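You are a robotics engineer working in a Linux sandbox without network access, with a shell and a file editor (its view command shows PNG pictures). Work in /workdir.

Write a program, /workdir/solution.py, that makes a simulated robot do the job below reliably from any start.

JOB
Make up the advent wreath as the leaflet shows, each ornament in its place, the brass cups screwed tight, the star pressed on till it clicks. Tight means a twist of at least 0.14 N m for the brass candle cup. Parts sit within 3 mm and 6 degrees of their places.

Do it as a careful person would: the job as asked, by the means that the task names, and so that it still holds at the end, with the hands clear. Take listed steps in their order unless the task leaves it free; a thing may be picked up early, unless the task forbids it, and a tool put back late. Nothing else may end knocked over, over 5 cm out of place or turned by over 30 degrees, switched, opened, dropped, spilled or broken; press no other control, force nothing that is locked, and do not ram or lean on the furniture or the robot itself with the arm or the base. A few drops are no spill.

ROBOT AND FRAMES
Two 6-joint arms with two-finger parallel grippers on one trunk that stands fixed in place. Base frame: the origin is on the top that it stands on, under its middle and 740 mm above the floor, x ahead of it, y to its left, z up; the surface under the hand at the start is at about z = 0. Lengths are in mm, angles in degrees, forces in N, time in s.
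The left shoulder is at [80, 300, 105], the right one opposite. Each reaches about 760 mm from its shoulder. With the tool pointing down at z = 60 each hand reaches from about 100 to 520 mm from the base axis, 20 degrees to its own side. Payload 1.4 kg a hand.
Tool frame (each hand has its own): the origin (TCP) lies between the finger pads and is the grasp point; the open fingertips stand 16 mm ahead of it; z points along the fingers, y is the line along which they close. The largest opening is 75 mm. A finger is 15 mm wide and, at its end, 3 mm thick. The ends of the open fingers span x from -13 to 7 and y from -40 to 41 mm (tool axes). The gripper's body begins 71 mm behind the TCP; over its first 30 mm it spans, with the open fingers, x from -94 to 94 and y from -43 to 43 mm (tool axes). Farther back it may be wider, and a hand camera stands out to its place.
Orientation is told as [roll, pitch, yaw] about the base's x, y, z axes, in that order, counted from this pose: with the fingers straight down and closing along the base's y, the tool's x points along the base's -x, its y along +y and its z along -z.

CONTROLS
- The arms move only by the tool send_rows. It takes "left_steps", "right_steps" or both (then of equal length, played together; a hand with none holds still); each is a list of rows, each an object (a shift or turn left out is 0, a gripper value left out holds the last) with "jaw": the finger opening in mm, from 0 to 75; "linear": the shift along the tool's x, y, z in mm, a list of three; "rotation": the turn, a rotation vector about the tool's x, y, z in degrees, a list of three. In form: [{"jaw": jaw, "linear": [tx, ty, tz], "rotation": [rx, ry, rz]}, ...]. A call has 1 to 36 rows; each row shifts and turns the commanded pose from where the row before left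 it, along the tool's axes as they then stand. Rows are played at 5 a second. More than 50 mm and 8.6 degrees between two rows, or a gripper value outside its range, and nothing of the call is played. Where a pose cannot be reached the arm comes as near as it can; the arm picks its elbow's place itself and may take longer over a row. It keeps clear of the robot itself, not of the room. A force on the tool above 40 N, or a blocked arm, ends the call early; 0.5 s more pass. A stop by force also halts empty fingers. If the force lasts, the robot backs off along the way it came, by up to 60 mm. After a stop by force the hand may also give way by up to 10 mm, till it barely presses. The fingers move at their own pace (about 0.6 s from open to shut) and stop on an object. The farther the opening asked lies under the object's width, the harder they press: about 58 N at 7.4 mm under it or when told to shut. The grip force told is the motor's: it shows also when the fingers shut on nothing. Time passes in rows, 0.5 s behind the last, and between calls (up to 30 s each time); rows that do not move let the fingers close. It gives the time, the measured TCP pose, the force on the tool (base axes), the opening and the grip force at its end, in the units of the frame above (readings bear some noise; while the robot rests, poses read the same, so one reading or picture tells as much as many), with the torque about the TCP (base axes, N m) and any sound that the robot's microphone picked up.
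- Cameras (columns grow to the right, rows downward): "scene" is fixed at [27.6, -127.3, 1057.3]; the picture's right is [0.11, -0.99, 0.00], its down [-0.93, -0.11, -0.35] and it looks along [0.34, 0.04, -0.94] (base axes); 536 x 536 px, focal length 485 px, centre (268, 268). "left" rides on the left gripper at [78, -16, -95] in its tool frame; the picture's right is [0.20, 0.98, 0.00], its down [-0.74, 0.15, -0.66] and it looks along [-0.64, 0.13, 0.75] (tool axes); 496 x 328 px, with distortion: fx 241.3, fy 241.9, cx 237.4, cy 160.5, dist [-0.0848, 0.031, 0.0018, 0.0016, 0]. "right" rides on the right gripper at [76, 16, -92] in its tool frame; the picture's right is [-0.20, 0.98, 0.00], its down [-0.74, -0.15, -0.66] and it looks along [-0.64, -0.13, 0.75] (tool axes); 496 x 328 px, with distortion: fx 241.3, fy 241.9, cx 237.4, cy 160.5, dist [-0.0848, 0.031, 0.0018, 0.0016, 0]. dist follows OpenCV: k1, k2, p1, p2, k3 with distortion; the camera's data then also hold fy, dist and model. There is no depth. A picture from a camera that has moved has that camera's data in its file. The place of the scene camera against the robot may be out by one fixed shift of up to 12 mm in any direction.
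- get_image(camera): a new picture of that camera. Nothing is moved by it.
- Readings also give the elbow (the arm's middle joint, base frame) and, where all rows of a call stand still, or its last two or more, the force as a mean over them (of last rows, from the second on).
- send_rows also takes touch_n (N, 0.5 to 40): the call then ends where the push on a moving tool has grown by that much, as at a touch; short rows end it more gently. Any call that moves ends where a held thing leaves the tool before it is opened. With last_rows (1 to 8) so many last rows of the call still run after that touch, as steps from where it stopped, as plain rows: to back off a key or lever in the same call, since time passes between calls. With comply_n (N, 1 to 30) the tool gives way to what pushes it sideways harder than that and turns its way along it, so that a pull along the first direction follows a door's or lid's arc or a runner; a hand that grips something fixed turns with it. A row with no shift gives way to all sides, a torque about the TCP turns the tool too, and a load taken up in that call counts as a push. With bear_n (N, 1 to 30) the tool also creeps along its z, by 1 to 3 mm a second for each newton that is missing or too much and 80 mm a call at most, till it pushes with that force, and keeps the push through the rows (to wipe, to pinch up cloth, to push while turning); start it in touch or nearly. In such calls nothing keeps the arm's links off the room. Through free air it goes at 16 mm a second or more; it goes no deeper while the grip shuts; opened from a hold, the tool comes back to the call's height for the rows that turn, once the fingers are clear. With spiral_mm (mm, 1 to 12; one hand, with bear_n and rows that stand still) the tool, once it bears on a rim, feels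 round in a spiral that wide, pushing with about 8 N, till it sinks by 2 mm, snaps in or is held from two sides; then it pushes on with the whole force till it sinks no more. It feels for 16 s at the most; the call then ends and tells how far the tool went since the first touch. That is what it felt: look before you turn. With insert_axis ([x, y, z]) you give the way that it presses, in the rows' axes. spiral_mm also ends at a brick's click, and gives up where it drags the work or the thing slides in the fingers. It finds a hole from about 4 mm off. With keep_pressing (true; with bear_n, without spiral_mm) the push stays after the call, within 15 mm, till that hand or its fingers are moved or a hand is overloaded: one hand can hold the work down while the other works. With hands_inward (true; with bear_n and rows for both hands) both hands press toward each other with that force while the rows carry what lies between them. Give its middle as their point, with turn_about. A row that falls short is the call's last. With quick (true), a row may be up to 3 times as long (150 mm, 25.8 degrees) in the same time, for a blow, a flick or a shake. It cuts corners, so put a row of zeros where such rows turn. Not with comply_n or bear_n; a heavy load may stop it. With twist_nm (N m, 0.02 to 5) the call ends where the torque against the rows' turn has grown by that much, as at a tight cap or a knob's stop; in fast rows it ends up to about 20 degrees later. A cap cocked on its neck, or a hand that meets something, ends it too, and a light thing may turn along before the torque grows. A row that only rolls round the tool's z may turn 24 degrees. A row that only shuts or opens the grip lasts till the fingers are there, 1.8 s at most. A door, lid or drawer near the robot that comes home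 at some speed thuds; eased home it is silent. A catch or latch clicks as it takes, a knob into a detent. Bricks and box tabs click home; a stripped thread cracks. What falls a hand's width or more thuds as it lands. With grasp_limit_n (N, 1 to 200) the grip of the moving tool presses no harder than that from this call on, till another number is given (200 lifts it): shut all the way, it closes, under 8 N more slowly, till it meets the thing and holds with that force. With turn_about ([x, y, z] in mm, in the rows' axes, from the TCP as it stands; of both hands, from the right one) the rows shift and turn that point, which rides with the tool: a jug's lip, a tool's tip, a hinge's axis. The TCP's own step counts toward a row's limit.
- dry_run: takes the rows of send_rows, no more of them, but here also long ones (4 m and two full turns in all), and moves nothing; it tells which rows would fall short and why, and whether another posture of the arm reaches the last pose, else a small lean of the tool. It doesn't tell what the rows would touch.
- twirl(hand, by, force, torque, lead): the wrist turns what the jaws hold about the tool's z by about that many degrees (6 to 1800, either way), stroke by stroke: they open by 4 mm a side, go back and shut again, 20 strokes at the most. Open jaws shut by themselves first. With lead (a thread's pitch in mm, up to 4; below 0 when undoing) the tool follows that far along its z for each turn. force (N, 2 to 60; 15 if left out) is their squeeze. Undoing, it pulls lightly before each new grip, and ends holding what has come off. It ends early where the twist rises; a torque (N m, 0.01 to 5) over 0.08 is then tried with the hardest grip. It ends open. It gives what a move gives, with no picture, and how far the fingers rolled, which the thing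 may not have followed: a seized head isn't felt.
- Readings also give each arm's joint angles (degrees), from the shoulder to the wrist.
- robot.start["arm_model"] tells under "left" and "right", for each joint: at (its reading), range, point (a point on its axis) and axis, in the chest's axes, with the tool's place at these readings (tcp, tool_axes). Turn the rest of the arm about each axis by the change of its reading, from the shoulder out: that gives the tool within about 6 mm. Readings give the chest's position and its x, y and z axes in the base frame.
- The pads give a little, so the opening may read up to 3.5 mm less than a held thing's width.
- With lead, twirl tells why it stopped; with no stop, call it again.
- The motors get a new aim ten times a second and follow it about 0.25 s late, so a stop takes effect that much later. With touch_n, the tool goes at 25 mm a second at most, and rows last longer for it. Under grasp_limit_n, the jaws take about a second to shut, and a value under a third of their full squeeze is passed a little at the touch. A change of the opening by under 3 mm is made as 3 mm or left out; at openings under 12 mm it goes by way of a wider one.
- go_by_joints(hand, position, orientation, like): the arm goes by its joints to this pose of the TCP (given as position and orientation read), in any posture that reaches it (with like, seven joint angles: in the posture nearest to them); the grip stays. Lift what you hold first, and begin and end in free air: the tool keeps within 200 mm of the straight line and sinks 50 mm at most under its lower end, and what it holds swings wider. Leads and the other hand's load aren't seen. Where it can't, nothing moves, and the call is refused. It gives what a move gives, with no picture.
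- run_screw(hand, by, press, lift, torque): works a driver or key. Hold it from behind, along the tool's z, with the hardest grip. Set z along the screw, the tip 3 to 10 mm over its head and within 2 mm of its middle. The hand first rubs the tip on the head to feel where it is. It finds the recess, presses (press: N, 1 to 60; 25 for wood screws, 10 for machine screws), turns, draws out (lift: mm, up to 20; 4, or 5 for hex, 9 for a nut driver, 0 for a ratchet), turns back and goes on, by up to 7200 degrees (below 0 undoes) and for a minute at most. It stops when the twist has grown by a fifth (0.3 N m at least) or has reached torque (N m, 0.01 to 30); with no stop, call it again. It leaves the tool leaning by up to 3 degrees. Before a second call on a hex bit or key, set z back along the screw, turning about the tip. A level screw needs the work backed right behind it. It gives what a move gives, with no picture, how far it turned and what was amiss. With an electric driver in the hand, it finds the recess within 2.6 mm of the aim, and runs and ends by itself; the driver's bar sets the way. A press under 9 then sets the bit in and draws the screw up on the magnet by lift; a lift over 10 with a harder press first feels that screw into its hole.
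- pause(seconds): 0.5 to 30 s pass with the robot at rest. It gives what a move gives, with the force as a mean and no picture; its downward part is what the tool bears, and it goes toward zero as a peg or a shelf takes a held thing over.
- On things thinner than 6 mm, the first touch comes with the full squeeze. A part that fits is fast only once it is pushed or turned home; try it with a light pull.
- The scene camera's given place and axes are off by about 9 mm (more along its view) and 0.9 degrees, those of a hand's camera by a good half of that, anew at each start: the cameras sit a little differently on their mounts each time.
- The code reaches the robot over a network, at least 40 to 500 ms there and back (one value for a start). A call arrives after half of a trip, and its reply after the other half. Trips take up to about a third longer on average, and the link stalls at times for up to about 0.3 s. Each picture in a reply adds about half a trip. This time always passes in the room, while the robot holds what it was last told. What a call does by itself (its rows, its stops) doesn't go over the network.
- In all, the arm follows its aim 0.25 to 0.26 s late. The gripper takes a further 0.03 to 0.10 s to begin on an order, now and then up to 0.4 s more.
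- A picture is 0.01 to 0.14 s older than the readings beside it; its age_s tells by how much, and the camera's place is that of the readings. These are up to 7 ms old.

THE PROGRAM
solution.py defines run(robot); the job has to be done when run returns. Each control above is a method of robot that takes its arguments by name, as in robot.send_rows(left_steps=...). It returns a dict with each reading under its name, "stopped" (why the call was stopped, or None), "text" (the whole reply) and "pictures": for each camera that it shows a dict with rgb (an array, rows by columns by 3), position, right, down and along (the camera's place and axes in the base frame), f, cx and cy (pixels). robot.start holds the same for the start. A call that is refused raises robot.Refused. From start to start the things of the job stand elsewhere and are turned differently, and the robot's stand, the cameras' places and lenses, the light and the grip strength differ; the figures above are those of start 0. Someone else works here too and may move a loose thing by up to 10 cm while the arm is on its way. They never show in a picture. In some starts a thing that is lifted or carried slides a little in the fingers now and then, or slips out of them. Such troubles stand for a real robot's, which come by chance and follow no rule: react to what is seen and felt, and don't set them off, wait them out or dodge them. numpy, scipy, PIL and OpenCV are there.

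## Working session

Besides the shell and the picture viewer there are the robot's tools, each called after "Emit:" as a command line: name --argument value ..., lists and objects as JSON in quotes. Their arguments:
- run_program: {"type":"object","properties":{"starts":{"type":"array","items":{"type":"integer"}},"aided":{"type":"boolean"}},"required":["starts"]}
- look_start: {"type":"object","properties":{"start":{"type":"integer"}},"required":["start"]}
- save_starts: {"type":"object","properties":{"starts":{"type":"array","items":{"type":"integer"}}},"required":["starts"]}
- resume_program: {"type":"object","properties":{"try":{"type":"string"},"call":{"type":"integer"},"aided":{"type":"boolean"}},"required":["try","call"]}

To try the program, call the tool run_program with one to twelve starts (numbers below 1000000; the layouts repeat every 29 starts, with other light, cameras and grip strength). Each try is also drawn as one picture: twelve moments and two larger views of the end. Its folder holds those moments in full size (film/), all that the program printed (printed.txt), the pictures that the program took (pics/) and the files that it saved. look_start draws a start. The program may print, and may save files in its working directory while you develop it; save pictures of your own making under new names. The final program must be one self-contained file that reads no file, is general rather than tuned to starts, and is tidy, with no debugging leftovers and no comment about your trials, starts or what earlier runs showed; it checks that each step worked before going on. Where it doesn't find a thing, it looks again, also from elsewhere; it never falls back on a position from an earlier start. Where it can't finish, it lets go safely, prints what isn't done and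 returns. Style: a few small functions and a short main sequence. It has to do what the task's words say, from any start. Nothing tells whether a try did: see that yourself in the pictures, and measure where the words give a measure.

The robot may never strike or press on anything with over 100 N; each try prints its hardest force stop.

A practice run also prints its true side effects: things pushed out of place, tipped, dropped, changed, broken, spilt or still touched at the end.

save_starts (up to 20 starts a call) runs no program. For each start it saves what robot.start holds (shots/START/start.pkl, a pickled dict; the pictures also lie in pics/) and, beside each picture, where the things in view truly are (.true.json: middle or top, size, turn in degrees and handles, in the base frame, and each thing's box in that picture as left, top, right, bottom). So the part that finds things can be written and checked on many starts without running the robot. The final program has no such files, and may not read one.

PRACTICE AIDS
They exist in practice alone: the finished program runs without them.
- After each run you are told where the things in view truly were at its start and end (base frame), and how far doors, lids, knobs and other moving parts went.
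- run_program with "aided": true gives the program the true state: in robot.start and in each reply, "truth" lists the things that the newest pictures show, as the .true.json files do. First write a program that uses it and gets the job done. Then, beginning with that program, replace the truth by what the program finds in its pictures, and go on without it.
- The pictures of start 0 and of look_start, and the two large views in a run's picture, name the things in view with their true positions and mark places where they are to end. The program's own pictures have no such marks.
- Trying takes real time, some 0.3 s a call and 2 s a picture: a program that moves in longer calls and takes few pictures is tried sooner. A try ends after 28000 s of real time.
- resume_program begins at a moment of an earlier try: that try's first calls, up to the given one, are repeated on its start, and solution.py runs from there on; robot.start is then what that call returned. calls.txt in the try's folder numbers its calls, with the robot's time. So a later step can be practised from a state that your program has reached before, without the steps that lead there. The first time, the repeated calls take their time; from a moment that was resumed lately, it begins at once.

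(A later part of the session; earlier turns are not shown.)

```bash
cd /workdir; cat src/a_geometry.py src/b_arm.py
```

```text
"""Makes up the advent wreath of the leaflet: cups, fir and star, picks, candles.

Lengths are in mm and angles in degrees. A pose is a pair (position, rotation matrix).
"""
import cmath
import collections
import copy
import itertools

import cv2
import numpy as np
from scipy import ndimage
from scipy.sparse.csgraph import dijkstra
from scipy.spatial import KDTree
from scipy.spatial.transform import Rotation

UP = np.array([0., 0., 1.])
LEVEL = np.eye(3)
CHANCE = np.random.default_rng(0)


class Trouble(Exception):
    """A step did not work out; the caller may look again and retry."""


# ---------------------------------------------------------------- geometry

def unit(v):
    v = np.asarray(v, float)
    return v / np.maximum(np.linalg.norm(v, axis=-1, keepdims=True), 1e-9)


def norm(v):
    return np.linalg.norm(v, axis=-1)


def spin(axis, degrees):
    """Rotation about the x, y or z axis (0, 1, 2); an array of angles gives a stack."""
    a = np.radians(degrees)
    i, j = (axis + 1) % 3, (axis + 2) % 3
    R = np.zeros(np.shape(a) + (3, 3))
    R[..., axis, axis] = 1
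    R[..., i, i] = R[..., j, j] = np.cos(a)
    R[..., j, i] = np.sin(a)
    R[..., i, j] = -np.sin(a)
    return R


def turn(vector):
    return cv2.Rodrigues(np.radians(np.asarray(vector, float)))[0]


def turn_of(R):
    return Rotation.from_matrix(R).as_rotvec(degrees=True)


def angle(a, b):
    return np.degrees(np.arccos(np.clip(unit(a) @ unit(b), -1, 1)))


def bearing(v):
    return np.degrees(np.arctan2(v[..., 1], v[..., 0]))


def wrap(degrees, period=360):
    return (degrees + period / 2) % period - period / 2


def swing(a, b):
    """The smallest rotation that takes direction a to direction b."""
    return turn(unit(np.cross(a, b) + [1e-12, 0, 0]) * angle(a, b))


def compose(a, b):
    return a[0] + (a[1] @ np.asarray(b[0])[..., None])[..., 0], a[1] @ b[1]


def put(pose, points):
    return points @ pose[1].T + pose[0]


def inverse(a):
    return -a[1].T @ a[0], a[1].T


def shifted(pose, by):
    return pose[0] + by, pose[1]


def blend(a, b, share):
    return a[0] + (b[0] - a[0]) * share, a[1] @ turn(turn_of(a[1].T @ b[1]) * share)


def steps_between(a, b, shift, degrees):
    return int(np.ceil(max(norm(b[0] - a[0]) / shift, norm(turn_of(a[1].T @ b[1])) / degrees, 1)))


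def tool_axes(yaw, lean=0., side=0.):
    """Fingers down, leaning forward (away from the hand's camera) by lean."""
    return spin(2, yaw) @ spin(1, -lean) @ spin(0, side) @ np.diag([-1., 1., -1.])


# ---------------------------------------------------------------- kinematics

JOINT_LOW = np.array([-120., -80., 25., -88., -88., -118.])
JOINT_HIGH = np.array([120., 110., 170., 88., 88., 118.])
WRIST_TO_TCP = np.array([44., 0., 166.3])


def links(base, q):
    """Elbow, wrist hinge, wrist centre and tool pose for joint angles q (or a stack of them)."""
    q = np.asarray(q, float)
    R = base[1] @ spin(2, q[..., 0])
    shoulder = base[0] + R @ [20., 0., 0.]
    R = R @ spin(1, q[..., 1])
    elbow = shoulder + R @ [0., 0., 264.]
    R = R @ spin(1, q[..., 2])
    hinge = elbow + R @ [-60., 0., 245.]
    R = R @ spin(1, q[..., 3])
    wrist = hinge + R @ [0., 0., 74.]
    R = R @ spin(0, q[..., 4]) @ spin(2, q[..., 5])
    return elbow, hinge, wrist, (wrist + R @ WRIST_TO_TCP, R)


def forward(base, q):
    return links(base, q)[3]


def levers(q):
    """The lever, in metres, with which the hand's weight bends each joint."""
    elbow, hinge, wrist, (tcp, axes) = links((0 * UP, LEVEL), q)
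    weight, across = tcp - axes @ [35., 0., 110.], spin(2, q[..., 0])
    roll_axes = (across @ spin(1, q[..., 1:4].sum(-1)))[..., 0], axes[..., 2]
    joints = zip((0, 0, elbow, hinge, wrist, wrist), (UP, *[across[..., 1]] * 3, *roll_axes))
    return np.stack([(np.cross(UP, weight - at) * axis).sum(-1) for at, axis in joints], -1) / 1000


def backward(base, pose):
    """Joint angles for a tool pose (or a stack); beyond reach the elbow comes out straighter than it can be."""
    pose = compose(inverse(base), pose)
    w = pose[0] - pose[1] @ WRIST_TO_TCP
    yaw = bearing(w)
    M = spin(2, -yaw) @ pose[1]
    side = -np.degrees(np.arcsin(np.clip(M[..., 1, 2], -1, 1)))
    pitch = (np.degrees(np.arctan2(M[..., 0, 2], M[..., 2, 2])) + 30) % 360 - 30
    roll = bearing((spin(0, -side) @ spin(1, -pitch) @ M)[..., 0])
    out = norm(w[..., :2]) - 20 - 74 * np.sin(np.radians(pitch))
    high = w[..., 2] - 74 * np.cos(np.radians(pitch))
    upper, fore = 264., np.hypot(60, 245)
    bend = np.arccos(np.clip((out ** 2 + high ** 2 - upper ** 2 - fore ** 2) / (2 * upper * fore), -1, 1))
    shoulder = np.degrees(np.arctan2(out, high) - np.arctan2(fore * np.sin(bend), upper + fore * np.cos(bend)))
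    elbow = np.degrees(bend + np.arctan2(60, 245))
    return np.stack([yaw, shoulder, elbow, pitch - shoulder - elbow, side, roll], -1)


def joint_room(q):
    """Degrees left to the nearest joint limit, or to where the wrist would stand over the shoulder."""
    out = np.sin(np.radians(np.cumsum(q[..., 1:4], -1) - [0, 13.8, 0])) @ [264, 252, 74] + 20
    return np.minimum(np.minimum(q - JOINT_LOW, JOINT_HIGH - q).min(axis=-1), (out - 50) / 4)


# ---------------------------------------------------------------- pictures

class View:
    """A hand camera's picture with the camera's pose."""

    def __init__(self, picture, pose):
        self.rgb = np.asarray(picture["rgb"])
        self.pose, self.masks = pose, None
        self.focal = np.array([picture["f"], picture.get("fy", picture["f"])])
        self.middle = np.array([picture["cx"], picture["cy"]]) - 0.5
        self.dist = np.array(picture.get("dist", np.zeros(5)), float)

    def project(self, points, pose=None):
        eye, R = pose or self.pose
        local = (points - eye[..., None, :]) @ R if eye.ndim > 1 else (points - eye) @ R
        depth = np.maximum(local[..., 2], 1e-3)
        x, y = np.clip(local[..., 0] / depth, -2, 2), np.clip(local[..., 1] / depth, -2, 2)
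        k1, k2, p1, p2, _ = self.dist
        r2 = x * x + y * y
        k = 1 + r2 * (k1 + r2 * k2)
        bent = [x * k + 2 * p1 * x * y + p2 * (r2 + 2 * x * x), y * k + p1 * (r2 + 2 * y * y) + 2 * p2 * x * y]
        return np.stack(bent, -1) * self.focal + self.middle

    def rays(self, pixels):
        flat = (np.asarray(pixels, float) - self.middle) / self.focal
        flat = cv2.undistortPoints(flat.reshape(-1, 1, 2), np.eye(3), self.dist).reshape(-1, 2)
        return unit(np.c_[flat, np.ones(len(flat))]) @ self.pose[1].T

    def on_level(self, pixels, z):
        rays = self.rays(pixels)
        return self.pose[0] + rays * ((z - self.pose[0][2]) / np.minimum(rays[:, 2], -1e-3))[:, None]

    def shows(self, pixels, margin=0):
        size = np.array(self.rgb.shape[1::-1])
        return np.all((pixels >= margin) & (pixels <= size - 1 - margin), axis=-1)

    def sees(self, pixels, margin=0):
        """Which pixels lie in the picture and are not covered by the gripper."""
        column, row = np.moveaxis(np.clip(pixels.round().astype(int), 0, np.array(self.rgb.shape[1::-1]) - 1), -1, 0)
        return self.shows(pixels, margin) & (self.covered[row, column] == 0)
from a_geometry import *
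from hook import say, keep  #DEV
# ---------------------------------------------------------------- the arms

DEAD_BAND = np.array([0.21, 0.48, 0.50, 0.35, 0.36, 0.31])   # command minus reading in a moving joint
BACKLASH = np.array([0.14, 0., 0., 0., 0.06, 0.06])          # reading minus true angle in a moving joint
STIFFNESS = np.radians([80., 80., 80., 10., 10., 10.])       # N m per degree
HOME = np.array([0., -12., 88., 76., 0., 0.])
FINGER = np.array([(16.5, -3, 3), (-1, -16, 5), (-13, -25.5, 7.5), (-49, -55, 23), (-71, -76, 24)])   # z, front x, thickness


def nominal_mount(sign):
    along = unit([-0.643, 0.133 * sign, 0.754])
    right = unit(np.cross([0, 0, 1], along)) * -1
    return np.array([78., -16. * sign, -94.7]), np.c_[right, np.cross(along, right), along]


def hand_mask(view, mount, jaw):
    """Where the gripper covers its own camera's picture."""
    pieces = [list(itertools.product((-94, 8), (-50, 50), (-63, -90)))]
    pieces += [[(x, side * (jaw / 2 + y), z) for z, front, thick in ends for x in (front, 6.5) for y in (0, thick)]
               for side in (-1, 1) for ends in zip(FINGER, FINGER[1:])]
    mask = np.zeros(view.rgb.shape[:2], np.uint8)
    for corners in pieces:
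        cv2.fillConvexPoly(mask, cv2.convexHull(view.project(np.array(corners), mount).round().astype(np.int32)), 1)
    return cv2.dilate(mask, np.ones((3, 3)))


class Arm:
    """One arm, moved in true poses: its readings are corrected by calibrated base, joint offsets and flex."""

    def __init__(self, robot, side):
        self.robot, self.side = robot, side
        self.sign = 1 if side == "left" else -1
        self.base = self.read_base = np.array([60., 300. * self.sign, 105.]), LEVEL
        self.offsets, self.flex = np.zeros((2, 6))
        self.sag = np.zeros(6)
        self.lag = np.zeros(6)
        self.mount = nominal_mount(self.sign)
        self.tips = None
        self.load = self.grip = self.held = None   # the part in the hand, how it is gripped, its pose in the tool's frame
        self.sounds, self.free_height = "", 0.
        self.read_q = None
        self.take(robot.start)
        self.command = forward(self.read_base, self.read_q)

    def take(self, reply):
        roll, pitch, yaw = reply[self.side + "_orientation"]
        pose = np.array(reply[self.side + "_position"], float), tool_axes(yaw, -pitch, roll)
        q = backward(self.read_base, pose)
        if self.read_q is not None:
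            self.lag = np.clip(self.lag + q - self.read_q, -BACKLASH, BACKLASH)
        self.read_q = q
        self.width = reply[self.side + "_grip_width"]
        self.twist = reply[self.side + "_ft_torque"][2]
        self.sounds += str(reply.get("heard") or "")
        self.reply = reply

    def error(self, q):
        return self.offsets + self.flex * levers(q)

    @property
    def root(self):
        return self.base[0]

    @property
    def q(self):
        return self.read_q - self.lag + self.error(self.read_q)

    @property
    def pose(self):
        return forward(self.base, self.q)

    def joints(self, pose):
        return backward(self.base, pose)

    def room(self, q):
        """Degrees left to the nearest joint limit."""
        return np.minimum(joint_room(q - self.offsets), joint_room(q) + 2)

    def send(self, rows, **options):
        """Plays rows and keeps track of the commanded pose. Tells whether they ran to their end."""
        try:
            self.take(self.robot.send_rows(**{self.side + "_steps": rows}, **options))
        except self.robot.Refused as refusal:
            raise Trouble(f"the {self.side} arm refused: {refusal}")
        whole = not (self.reply["stopped"] or "out of reach" in self.reply["text"])
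        for row in rows:
            self.command = compose(self.command, (row.get("linear", np.zeros(3)), turn(row.get("rotation", [0, 0, 0]))))
        if not whole or "bear_n" in options or "comply_n" in options:
            self.command = forward(self.read_base, self.read_q)
        return whole

    def rows(self, commands):
        """Rows that take the command through these joint angles, rounded as the robot rounds them."""
        rows, command = [], self.command
        for pose in zip(*forward(self.read_base, np.array(commands))):
            for left in range(steps_between(command, pose, 48, 8.4), 0, -1):
                shift, rotation = compose(inverse(command), blend(command, pose, 1 / left))
                rows.append({"linear": shift.round(1).tolist(), "rotation": turn_of(rotation).round(2).tolist()})
                command = compose(command, (rows[-1]["linear"], turn(rows[-1]["rotation"])))
        return rows

    def follow(self, path, jaw=None, still=0, free=True, **options):
        """Runs through true joint angles, leading each joint by its friction's dead band."""
        path = np.vstack([self.q, path])
        slack, lag, commands = backward(self.read_base, self.command) - self.sag - self.read_q, self.lag, []
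        for before, q in zip(path, path[1:]):
            slack = np.clip(slack + 4 * (q - before), -DEAD_BAND, DEAD_BAND)
            lag = np.clip(lag + 2 * (q - before), -BACKLASH, BACKLASH)
            commands.append(q - self.error(q - self.offsets) + lag + slack + self.sag)
        rows = self.rows(commands) + [{}] * still
        if jaw is not None:
            rows[0]["jaw"] = float(jaw)
        if not all(self.send(rows[first:first + 36], **options) for first in range(0, len(rows), 36)):
            return False
        if free:
            self.sag += 0.25 * np.clip(path[-1] - self.q, -1.5, 1.5)
        return True

    def line(self, goal, step=20., start=None):
        """Joint angles along the straight way to a pose."""
        start = start or self.pose
        count = steps_between(start, goal, step, 6)
        return np.array([self.joints(blend(start, goal, i / count)) for i in range(1, count + 1)])

    def sweep(self, start, goal):
        """Joint angles along the even way between two postures, in steps that fit a row."""
        for count in itertools.count(1):
            path = np.linspace(start, goal, count + 1)
            places, turns = forward(self.base, path)
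            cosine = (np.einsum("nij,nij->n", turns[1:], turns[:-1]) - 1) / 2
            if norm(np.diff(places, axis=0)).max() < 32 and cosine.min() > np.cos(np.radians(6.5)):
                return path[1:]

    def run_up(self, goal, rise=8.):
        """Joint angles that go up and come down to a pose with every joint sliding: small steps only stick."""
        q = self.joints(goal)
        start = self.joints(shifted(goal, rise * UP)) + [0.4, 0, 0, 0, 0.6, 0.6]
        return np.vstack([self.sweep(self.q, start), np.linspace(start, q, 4)])

    def settle(self, goal, within=1., tries=3):
        for _ in range(tries):
            if norm((goal[0] - self.pose[0]) * [1, 1, 0.4]) < within:
                break
            self.run(self.run_up(goal))

    def move(self, goal, step=8., **options):
        """Moves straight."""
        path = self.line(goal, step)
        if self.room(path).min() < 0:
            raise Trouble(f"the {self.side} arm cannot reach there")
        self.run(path, **options)

    def run(self, path, **options):
        if not self.follow(path, **options):
            raise Trouble(f"the {self.side} arm did not arrive: {self.reply['stopped'] or 'out of reach'}")

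    def push(self, pose, newtons):
        """Bears down at a pose, by aiming the soft joints past it."""
        q = self.joints(pose)
        sink = (pose[0][2] - forward(self.base, q + 0.01 * np.eye(6))[0][:, 2]) / 1000 / np.radians(0.01)
        self.follow(np.linspace(self.q, q + sink * newtons / STIFFNESS, 5)[1:], still=1, free=False)

    def set_jaw(self, width, force=None):
        options = {"grasp_limit_n": force} if force else {}
        self.send([{"jaw": float(width)}, {}], **options)

    def look(self):
        picture = self.robot.get_image(camera=self.side)["pictures"][self.side]
        view = View(picture, compose(self.pose, self.mount))
        view.arm, view.joints, view.covered = self, self.read_q - self.lag, hand_mask(view, self.mount, self.width)
        view.width = self.width; keep(view, self.robot)  #DEV
        self.blind = view
        return view
```

```bash
cd /workdir; cat src/i_job.py
```

```text
from h_grasp import *
# ---------------------------------------------------------------- taking and leaving


def close_on(arm, grip):
    arm.set_jaw(0, grip.force)
    if abs(arm.width - grip.width) > 2 + 0.15 * grip.width:
        raise Trouble(f"the fingers closed to {arm.width} mm instead of {grip.width}")


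def let_go(arm):
    """Takes the strain off the arm and opens the fingers a little."""
    arm.follow([arm.q], free=False)
    arm.set_jaw(min(arm.width + LOOSE, 75), 30)
    arm.load = None


def rise(arm, by):
    arm.move(shifted(arm.pose, by * UP), free=False)


def check_load(site, arm):
    """Sees how the part lies in the fingers. Tells whether it shows there."""
    part, view = arm.load, arm.look()
    part.floor = -99.
    before = arm.held  #DEV
    arm.held, _ = load_in_view(site, arm, view)
    part.pose = compose(arm.pose, arm.held)
    site.note("  held", arm.held[0] - before[0], round(angle(before[1][:, 2], arm.held[1][:, 2]), 1), round(likeness([unhidden(view, part, site.parts)], part), 2), arm.width, site.truth(part))  #DEV
    return shows_well(site, [view], part)


def look_closely(site, arm, part):
    """Corrects a part's pose from close by. Tells whether it lies much as was thought."""
    view, expected, others = arm.look(), part.pose, [other for other in site.parts if other is not part]
    clear = [unhidden(view, part, others)]
    fitted = settled(clear, part, (5, 5, 1.5))
    fresh = identify(site, [view], [part.kind], part.core, others) if likeness(clear, fitted) < 0.9 else fitted
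    seen = fresh if fresh is not fitted and fresh.score > likeness(clear, fitted) + 0.12 else fitted
    site.note("  seen", seen.core - part.core, round(seen.tilt), round(likeness(clear, fitted), 2), round(fresh.score, 2), site.truth(seen))  #DEV
    if likeness(clear, seen) < 0.5:
        raise Trouble(f"the {part.kind} is not where it was")
    part.pose, part.floor = seen.pose, seen.floor
    return seen is fitted and norm(part.pose[0] - expected[0]) < 8


def take(site, way):
    """Grips a part and lifts it. Tells whether it lay as planned for."""
    _, _, part, arm, grip, hold = way
    site.note("take", part.kind, arm.side, part.pose[0], round(part.tilt), "grip", GRIPS[part.kind].index(grip), "spare %.0f" % way.spare, "lean %.0f" % np.degrees(np.arctan2(-hold[1][2, 0], -hold[1][2, 2])))  #DEV
    site.travel(arm, arm.joints(shifted(compose(part.pose, hold), grip.rise * UP)), grip.opening)
    if not look_closely(site, arm, part):
        return False
    tool = shifted(compose(part.pose, hold), -1.5 * UP * (part.tilt > 60))
    arm.move(shifted(tool, 8 * UP))
    arm.follow(arm.run_up(tool), free=part.tilt < 60)
    close_on(arm, grip)
    arm.load, arm.grip, arm.held = part, grip, inverse(hold)
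    rise(arm, grip.rise)
    if not check_load(site, arm):
        raise Trouble(f"the {part.kind} is not in the fingers as it should be")
    return True


def easiest_turn(site, arm, place):
    """The ease with which the held part can be left at a place, and its pose there at the best turn about its axis."""
    turns = turns_at(place, arm.grip)
    poses = compose(place.pose, (np.zeros((len(turns), 3)), spin(2, np.subtract(turns, turns[0]))))
    spare = ease(site, arm, place, arm.grip, compose(poses, inverse(arm.held)), arm.width + LOOSE)
    return spare.max(), (poses[0][spare.argmax()], poses[1][spare.argmax()])


def carry(site, arm, place):
    """Brings the held part above a place. Gives the pose that it will have there."""
    spare, pose = easiest_turn(site, arm, place)
    if spare < 1:
        raise Trouble(f"the {place.kind} cannot be put there as it is held")
    site.travel(arm, arm.joints(shifted(compose(pose, inverse(arm.held)), arm.grip.rise * UP)))
    return pose


def put_down(site, arm, place):
    part, pose = arm.load, carry(site, arm, place)
    site.note("put down", part.kind, pose[0], round(place.tilt))  #DEV
    check_load(site, arm)
    arm.move(shifted(compose(pose, inverse(arm.held)), -2 * UP), step=3, free=False)
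    let_go(arm)
    part.pose, part.floor = pose, -99.
    rise(arm, arm.grip.rise)
    site.park(arm)


# ---------------------------------------------------------------- putting in

def look_together(site, arm, watched):
    return [arm.look()] + ([side_view(site.other(arm), arm)] if watched else [])


def in_its_seat(site, part):
    """A prior that keeps a part near its seat."""
    mouth, home = DEPTHS[part.kind]
    upright = swing(part.pose[1][:, 2], UP) @ part.pose[1]
    return near_pose((seated(site, part.kind, part.seat).pose[0], upright), [2, 2, 4], 3, about=mouth - home)


def observe(site, arm, watched, goal):
    """Measures the held part against its seat. Gives the tool pose that has it home, and its foot's way from there."""
    part, views = arm.load, look_together(site, arm, watched)
    seen, slipped = load_in_view(site, arm, views[0])
    arm.held = seen if slipped else arm.held
    part.pose = compose(arm.pose, arm.held)
    firs = [site.in_seat("fir", 8)] * (part.kind == "star")
    fingers, stands = in_fingers(arm.held, arm.grip), [in_its_seat(site, fir) for fir in firs]

    def held(camera, pose):
        return compose(compose(arm.mount, inverse(camera)), pose)

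    measure(site, views, [part] + firs, lambda cameras, poses: np.concatenate(
        [fingers(held(cameras[0], poses[0]))] + [stand(poses[1]) for stand in stands]))
    foot = put(firs[0].pose, (DEPTHS["star"][1] - DEPTHS["fir"][1]) * UP) if firs else goal[0]
    site.note("  obs", part.pose[0] - foot, "tilt %.1f" % part.tilt, "held", held(views[0].pose, part.pose)[0] - arm.held[0], "fix", *[put(v.fix, foot) - foot for v in views], [int(v.landmarks) for v in views], "like %.2f" % likeness([unhidden(v, part, site.parts) for v in views], part), site.truth(part, foot))  #DEV
    arm.held = held(views[0].pose, part.pose)
    if not shows_well(site, views, part):
        raise Trouble(f"the {part.kind} is not in the fingers as it should be")
    return compose(compose(views[0].fix, (foot, goal[1])), inverse(arm.held)), part.pose[0] - foot


def find_mouth(site, arm, watched, goal):
    """Dips the held part at its seat until its foot is seen to go in. Gives how far it still is from home."""
    mouth, home = DEPTHS[arm.load.kind]
    depth, planned = mouth - home, arm.pose[1]
    for aside in [np.zeros(3)] * 3 + list(spin(2, [0, 180, 90, 270]) @ [1.2, 0, 0]):
        tool, _ = observe(site, arm, watched, goal)
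        if norm(turn_of(tool[1] @ planned.T)) > 12:
            raise Trouble(f"the {arm.load.kind} has turned in the fingers")
        above = shifted(tool, aside + (depth + 3) * UP)
        arm.run(arm.run_up(above))
        arm.settle(above, 0.6)
        arm.move(shifted(tool, aside + (depth - 6) * UP), step=2, free=False)
        _, away = observe(site, arm, watched, goal)
        if away[2] < depth - 2 and norm(away[:2]) < 3:
            return away[2]
        rise(arm, 14)
    raise Trouble(f"the {arm.load.kind} does not go into its seat")


def insert(site, arm, seat):
    """Puts the held part in a seat, while the other hand's camera watches from the side."""
    part, watcher = arm.load, site.other(arm)
    place, (mouth, home) = seated(site, part.kind, seat), DEPTHS[part.kind]
    goal = carry(site, arm, place)
    watched = watch(site, watcher, goal[0] + (mouth - home + 5) * UP)
    site.note("insert", part.kind, seat, arm.side, arm.q.round(), "watched", watched)  #DEV
    part.floor = place.floor
    left = find_mouth(site, arm, watched, goal)
    for force in (3, 10, 20):
        if left > 1.2 and part.kind != "cup":
            end = shifted(arm.pose, -left * UP)
            arm.move(end, step=3, free=False)
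            arm.push(end, force)
            left = observe(site, arm, watched, goal)[1][2]
    let_go(arm)
    part.seat = seat
    rise(arm, arm.grip.rise)
    confirm(site, look_together(site, arm, watched), part)
    site.park(watcher)


def stands_right(site, views, part):
    """Whether a part that has been measured in these views stands in its seat."""
    away = part.pose[0] - seated(site, part.kind, part.seat).pose[0]
    site.note("  stands", part.kind, part.seat, away, "tilt %.1f" % part.tilt, "fix %.1f" % max(norm(put(v.fix, part.core) - part.core) for v in views), "like %.2f" % max(likeness([unhidden(v, part, site.parts)], part) for v in views), site.truth(part))  #DEV
    return norm(away[:2]) < 4 and away[2] < 2.8 and part.tilt < 7 and shows_well(site, views, part)


def confirm(site, views, part):
    prior = in_its_seat(site, part)
    measure(site, views, [part], lambda _, poses: prior(poses[0]))
    if not stands_right(site, views, part):
        raise Trouble(f"the {part.kind} does not stand in its seat")


def put_in(site, kind, seat):
    """Fetches a part, by way of a resting place if need be, and puts it in its seat."""
    goal = seated(site, kind, seat)
    for _ in range(6):
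        if holders := [arm for arm in site.arms if arm.load]:
            return insert(site, holders[0], seat)
        loose = [part for part in site.parts if part.kind == kind and part.seat is None]
        if not loose:
            raise Trouble(f"no {kind} is to be found")
        for arm in site.arms:
            site.park(arm)
        way, place = plan_way(site, loose, goal)
        if take(site, way) and place is not goal:
            put_down(site, way.arm, place)
    raise Trouble(f"the {kind} cannot be brought to its seat")


# ---------------------------------------------------------------- making fast

TIGHT = 0.32   # N m as read; the joints' friction is part of that
THREAD = 1440   # degrees from the first turn of a cup to the last, at 1 mm a turn
CUP_GRIP = GRIPS["cup"][0]


def longest_stroke(site, cup):
    """The arm that can turn a cup farthest in one go, and its holds along that stroke, 3 degrees apart."""
    leans, turns, strokes = np.arange(-10, 46, 5.), np.arange(360, 0, -6.), []
    for arm in site.arms:
        spare = ease(site, arm, cup, CUP_GRIP, compose(cup.pose, holds(CUP_GRIP, leans, turns)), 42)
        for lean, good in zip(leans, spare > 8):
            runs, _ = ndimage.label(np.tile(good, 2))
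            run = np.flatnonzero(runs == np.bincount(runs, minlength=2)[1:].argmax() + 1)
            span = 6 * min(len(run) - 1, 34)
            strokes.append((span - 2 * abs(lean - 3), arm, lean, 360 - 6 * np.median(run) if len(run) else 0, span))
    _, arm, lean, middle, span = max(strokes, key=lambda stroke: stroke[0])
    site.note("screw", arm.side, lean, span)  #DEV
    if span < 30:
        raise Trouble("no hand can turn the cup")
    return arm, holds(CUP_GRIP, lean, middle + np.arange(span / 2, -span / 2 - 1, -3))


def turn_cup(arm, tools):
    """One stroke with the cup in the fingers. Tells whether the cup became tight in it."""
    path = arm.joints(shifted(tools, arm.pose[0] - tools[0][0] - UP))
    if arm.follow(path[2::2], free=False, twist_nm=0.2) or not arm.reply["stopped"]:
        return False
    reached = norm(path - arm.q).argmin()
    for q in path[reached + 1:reached + 10]:
        arm.follow([q], still=1, free=False)
        say("    twist", arm.twist)  #DEV
        if arm.twist > TIGHT:
            return True
    return False


def screw(site, cup):
    """Screws a cup down its stud, stroke by stroke, until it is tight."""
    cup.pose = cup.pose[0], site.wreath[1]
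    arm, stroke = longest_stroke(site, cup)
    site.park(site.other(arm))
    site.travel(arm, arm.joints(shifted(compose(cup.pose, (stroke[0][0], stroke[1][0])), CUP_GRIP.rise * UP)), 42)
    view = arm.look()
    confirm(site, [view], cup)
    home = compose(site.wreath, (SEATS[cup.seat], LEVEL))
    tight = False
    while not tight:
        if cup.turned > 1.6 * THREAD:
            cup.turned = 0
            raise Trouble("the cup does not screw down")
        tools = compose(compose(view.fix, shifted(home, max(THREAD - cup.turned, 0) / 360 * UP)), stroke)
        arm.run(arm.run_up((tools[0][0], tools[1][0])))
        close_on(arm, CUP_GRIP)
        tight = turn_cup(arm, tools)
        reached = norm(arm.joints(tools) - arm.q).argmin()
        cup.turned += 3 * reached
        if tight or cup.turned < 250: site.note("  stroke", cup.turned, arm.pose[0] - tools[0][reached], arm.twist, arm.reply[arm.side + "_ft_force"], tight, site.truth(cup))  #DEV
        let_go(arm)
        if not tight:
            arm.run(arm.joints(shifted(tools, 4 * UP))[reached::-2])
    rise(arm, CUP_GRIP.rise)
    confirm(site, [arm.look()], cup)
    if cup.turned < 0.8 * THREAD and cup.pose[0][2] > WREATH_TOP + 2.5:
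        raise Trouble("the cup sticks before it is down")
    cup.pose, cup.fast = home, True


def star_askew(site, star):
    """By how much the star has to turn to face the bow."""
    return wrap(bearing(site.wreath[1][:, 1]) - bearing(star.pose[1][:, 0]), 180)


def star_hold(site, star):
    """The arm and the hold by its faces with which the star can be turned to face the bow, and that turn."""
    askew, leans, ways = star_askew(site, star), np.arange(-10, 51, 5.), []
    for arm, by, side in itertools.product(site.arms, (askew, askew - np.copysign(180, askew)), STAR_FACES.turns):
        tools = compose(star.pose, holds(STAR_FACES, leans, side + np.linspace(0, by, 8)))
        spare = ease(site, arm, star, STAR_FACES, tools, STAR_FACES.opening).min(1)
        hold = [x[0] for x in holds(STAR_FACES, leans[spare.argmax()], [side])]
        ways.append((spare.max() - abs(by) / 60, arm, hold, by))
    spare, arm, hold, by = max(ways, key=lambda way: way[0])
    site.note("press", arm.side, spare, by, np.degrees(np.arctan2(-hold[1][2, 0], -hold[1][2, 2])))  #DEV
    if spare < 0:
        raise Trouble("no hand can get at the star")
    return arm, hold, by


def press(site, star):
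    """Turns the star to face the bow and presses it on until it clicks."""
    star.pose = star.pose[0], swing(star.pose[1][:, 2], UP) @ star.pose[1]
    arm, hold, by = star_hold(site, star)
    site.park(site.other(arm))
    site.travel(arm, arm.joints(shifted(compose(star.pose, hold), STAR_FACES.rise * UP)), STAR_FACES.opening)
    view = arm.look()
    confirm(site, [view], star)
    pose = compose(view.fix, (star.pose[0], spin(2, bearing(star.pose[1][:, 0]))))
    by += wrap(star_askew(site, star) - by, 180)
    arm.move(shifted(compose(pose, hold), 8 * UP))
    arm.run(arm.run_up(compose(pose, hold)))
    close_on(arm, STAR_FACES)
    tools = compose(compose(pose, (np.zeros((12, 3)), spin(2, np.linspace(0, by, 12)))), hold)
    arm.run(arm.joints(tools), free=False)
    for force in (6, 12, 18, 24, 30, 34):
        if not site.clicked():
            arm.push((tools[0][-1], tools[1][-1]), force)
            site.note("  push", force, arm.pose[0] - tools[0][-1], arm.reply[arm.side + "_ft_force"])  #DEV
    arm.move((tools[0][-1], tools[1][-1]), free=False)
    let_go(arm)
    star.pose = star.pose[0], spin(2, by) @ star.pose[1]
    rise(arm, STAR_FACES.rise)
    confirm(site, [arm.look()], star)
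    site.note("  askew", star_askew(site, star))  #DEV
    if not site.clicked():
        raise Trouble("the star has not clicked")
    star.fast = True


# ---------------------------------------------------------------- the job

# The leaflet's order, as kind and seat. Seats count anticlockwise from the one opposite the bow; 8 is the middle.
STEPS = [("cup", 7), ("cup", 5), ("cup", 1), ("cup", 3), ("fir", 8), ("star", 8), ("blue", 2), ("cone", 0), ("rose", 4),
         ("gold", 6), ("candle", 7), ("candle", 5), ("candle", 1), ("candle", 3)]
MAKE_FAST = {"cup": screw, "star": press}


def undone(site):
    parts = [site.in_seat(*step) for step in STEPS]
    return [step for step, part in zip(STEPS, parts) if not part or part.kind in MAKE_FAST and not part.fast]


def do_step(site, kind, seat):
    if not site.in_seat(kind, seat):
        put_in(site, kind, seat)
    if kind in MAKE_FAST:
        MAKE_FAST[kind](site, site.in_seat(kind, seat))


def follow_wreath(site, views):
    """Moves the wreath, and what stands on it, to where the views show it."""
    for _ in range(2):
        measure(site, views, [], lambda *_: [])
        seen = [compose(view.fix, site.wreath) for view in views]
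        now = wreath_pose(*np.median([[*at[:2], bearing(axes[:, 0])] for at, axes in seen], axis=0))
        site.note("  wreath", now[0] - site.wreath[0], round(bearing(now[1][:, 0]) - bearing(site.wreath[1][:, 0]), 1))  #DEV
        motion, site.wreath = compose(now, inverse(site.wreath)), now
        for thing in views + [part for part in site.parts if part.seat is not None]:
            thing.pose = compose(motion, thing.pose)


def review(site):
    """Looks the wreath over from all sides and forgets what is not in its seat."""
    views = [view for arm in site.arms for view in survey_views(site, arm, put(site.wreath, SEATS + 25 * UP), 3)]
    follow_wreath(site, views)
    for part in [part for part in site.parts if part.seat is not None and not (part.kind == "cup" and part.fast)]:
        part.pose = fit_part([unhidden(view, part, site.parts) for view in views], part, in_its_seat(site, part)).pose
        if not stands_right(site, views, part):
            site.parts.remove(part)
        elif part.kind == "star" and abs(star_askew(site, part)) > 4.5:
            part.fast = False
        if part.kind == "star": site.note("  askew", star_askew(site, part))  #DEV


def withdraw(site):
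    """Takes both hands straight up and out of the way. A hand keeps the loose part that it still holds."""
    for arm in site.arms:
        arm.send([{}])
        if not arm.load or arm.width < 0.7 * arm.grip.width:
            let_go(arm)
        path = arm.line(shifted(arm.pose, max(arm.free_height - arm.pose[0][2], 0) * UP), 8)
        arm.follow(np.vstack([arm.q, path[arm.room(path) > -2]]), free=False)
    for arm in sorted(site.arms, key=lambda arm: -arm.pose[0][2]):
        site.park(arm)


def put_away(site, arm):
    """Puts the held part down on the table, as it suits the way it is held."""
    kind = arm.load.kind
    places = [resting(kind, tilt, heading, spot, 0) for spot, _ in free_spots(site, 4)
              for tilt in KINDS[kind].tilts if tilt % 180 == 0 or tilt > 60 for heading in range(0, 360 if tilt else 1, 30)]
    put_down(site, arm, max(places, key=lambda place: easiest_turn(site, arm, place)[0] + 5 * (round(place.tilt) in KINDS[kind].stable)))


def clear_hands(site):
    withdraw(site)
    for arm in site.arms:
        if arm.load:
            put_away(site, arm)


def regroup(site, start_over):
    """After trouble: gets the hands clear and, unless one is to try again with what it holds, looks everything over."""
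    clear_hands(site) if start_over else withdraw(site)
    if not any(arm.load for arm in site.arms):
        site.unseen = True
        review(site)
        survey(site)


def work(site):
    """Does the steps in their order, each with several tries, until a review finds nothing left to do."""
    troubles, count = collections.Counter(), 0
    while True:
        try:
            if count:
                regroup(site, start_over=count % 2 == 0)
            while undone(site):
                do_step(site, *undone(site)[0])
                site.checkpoint()  #DEV
            review(site)
            if not undone(site):
                return
            raise Trouble("the wreath is not as it should be")
        except Trouble as trouble:
            site.note("TROUBLE", undone(site)[:1], trouble)  #DEV
            troubles[len(undone(site))] += 1
            if (count := troubles[len(undone(site))]) > 4:
                raise


def run(robot):
    site = Site(robot)
    try:
        learn_arms(site)
        survey(site)
        site.checkpoint()  #DEV
        work(site)
        print("The wreath is made up.")
    except Trouble as trouble:
        print(f"Stopped: {trouble}. Not done:", ", ".join(f"{kind} in seat {seat}" for kind, seat in undone(site)))
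        clear_hands(site)
```

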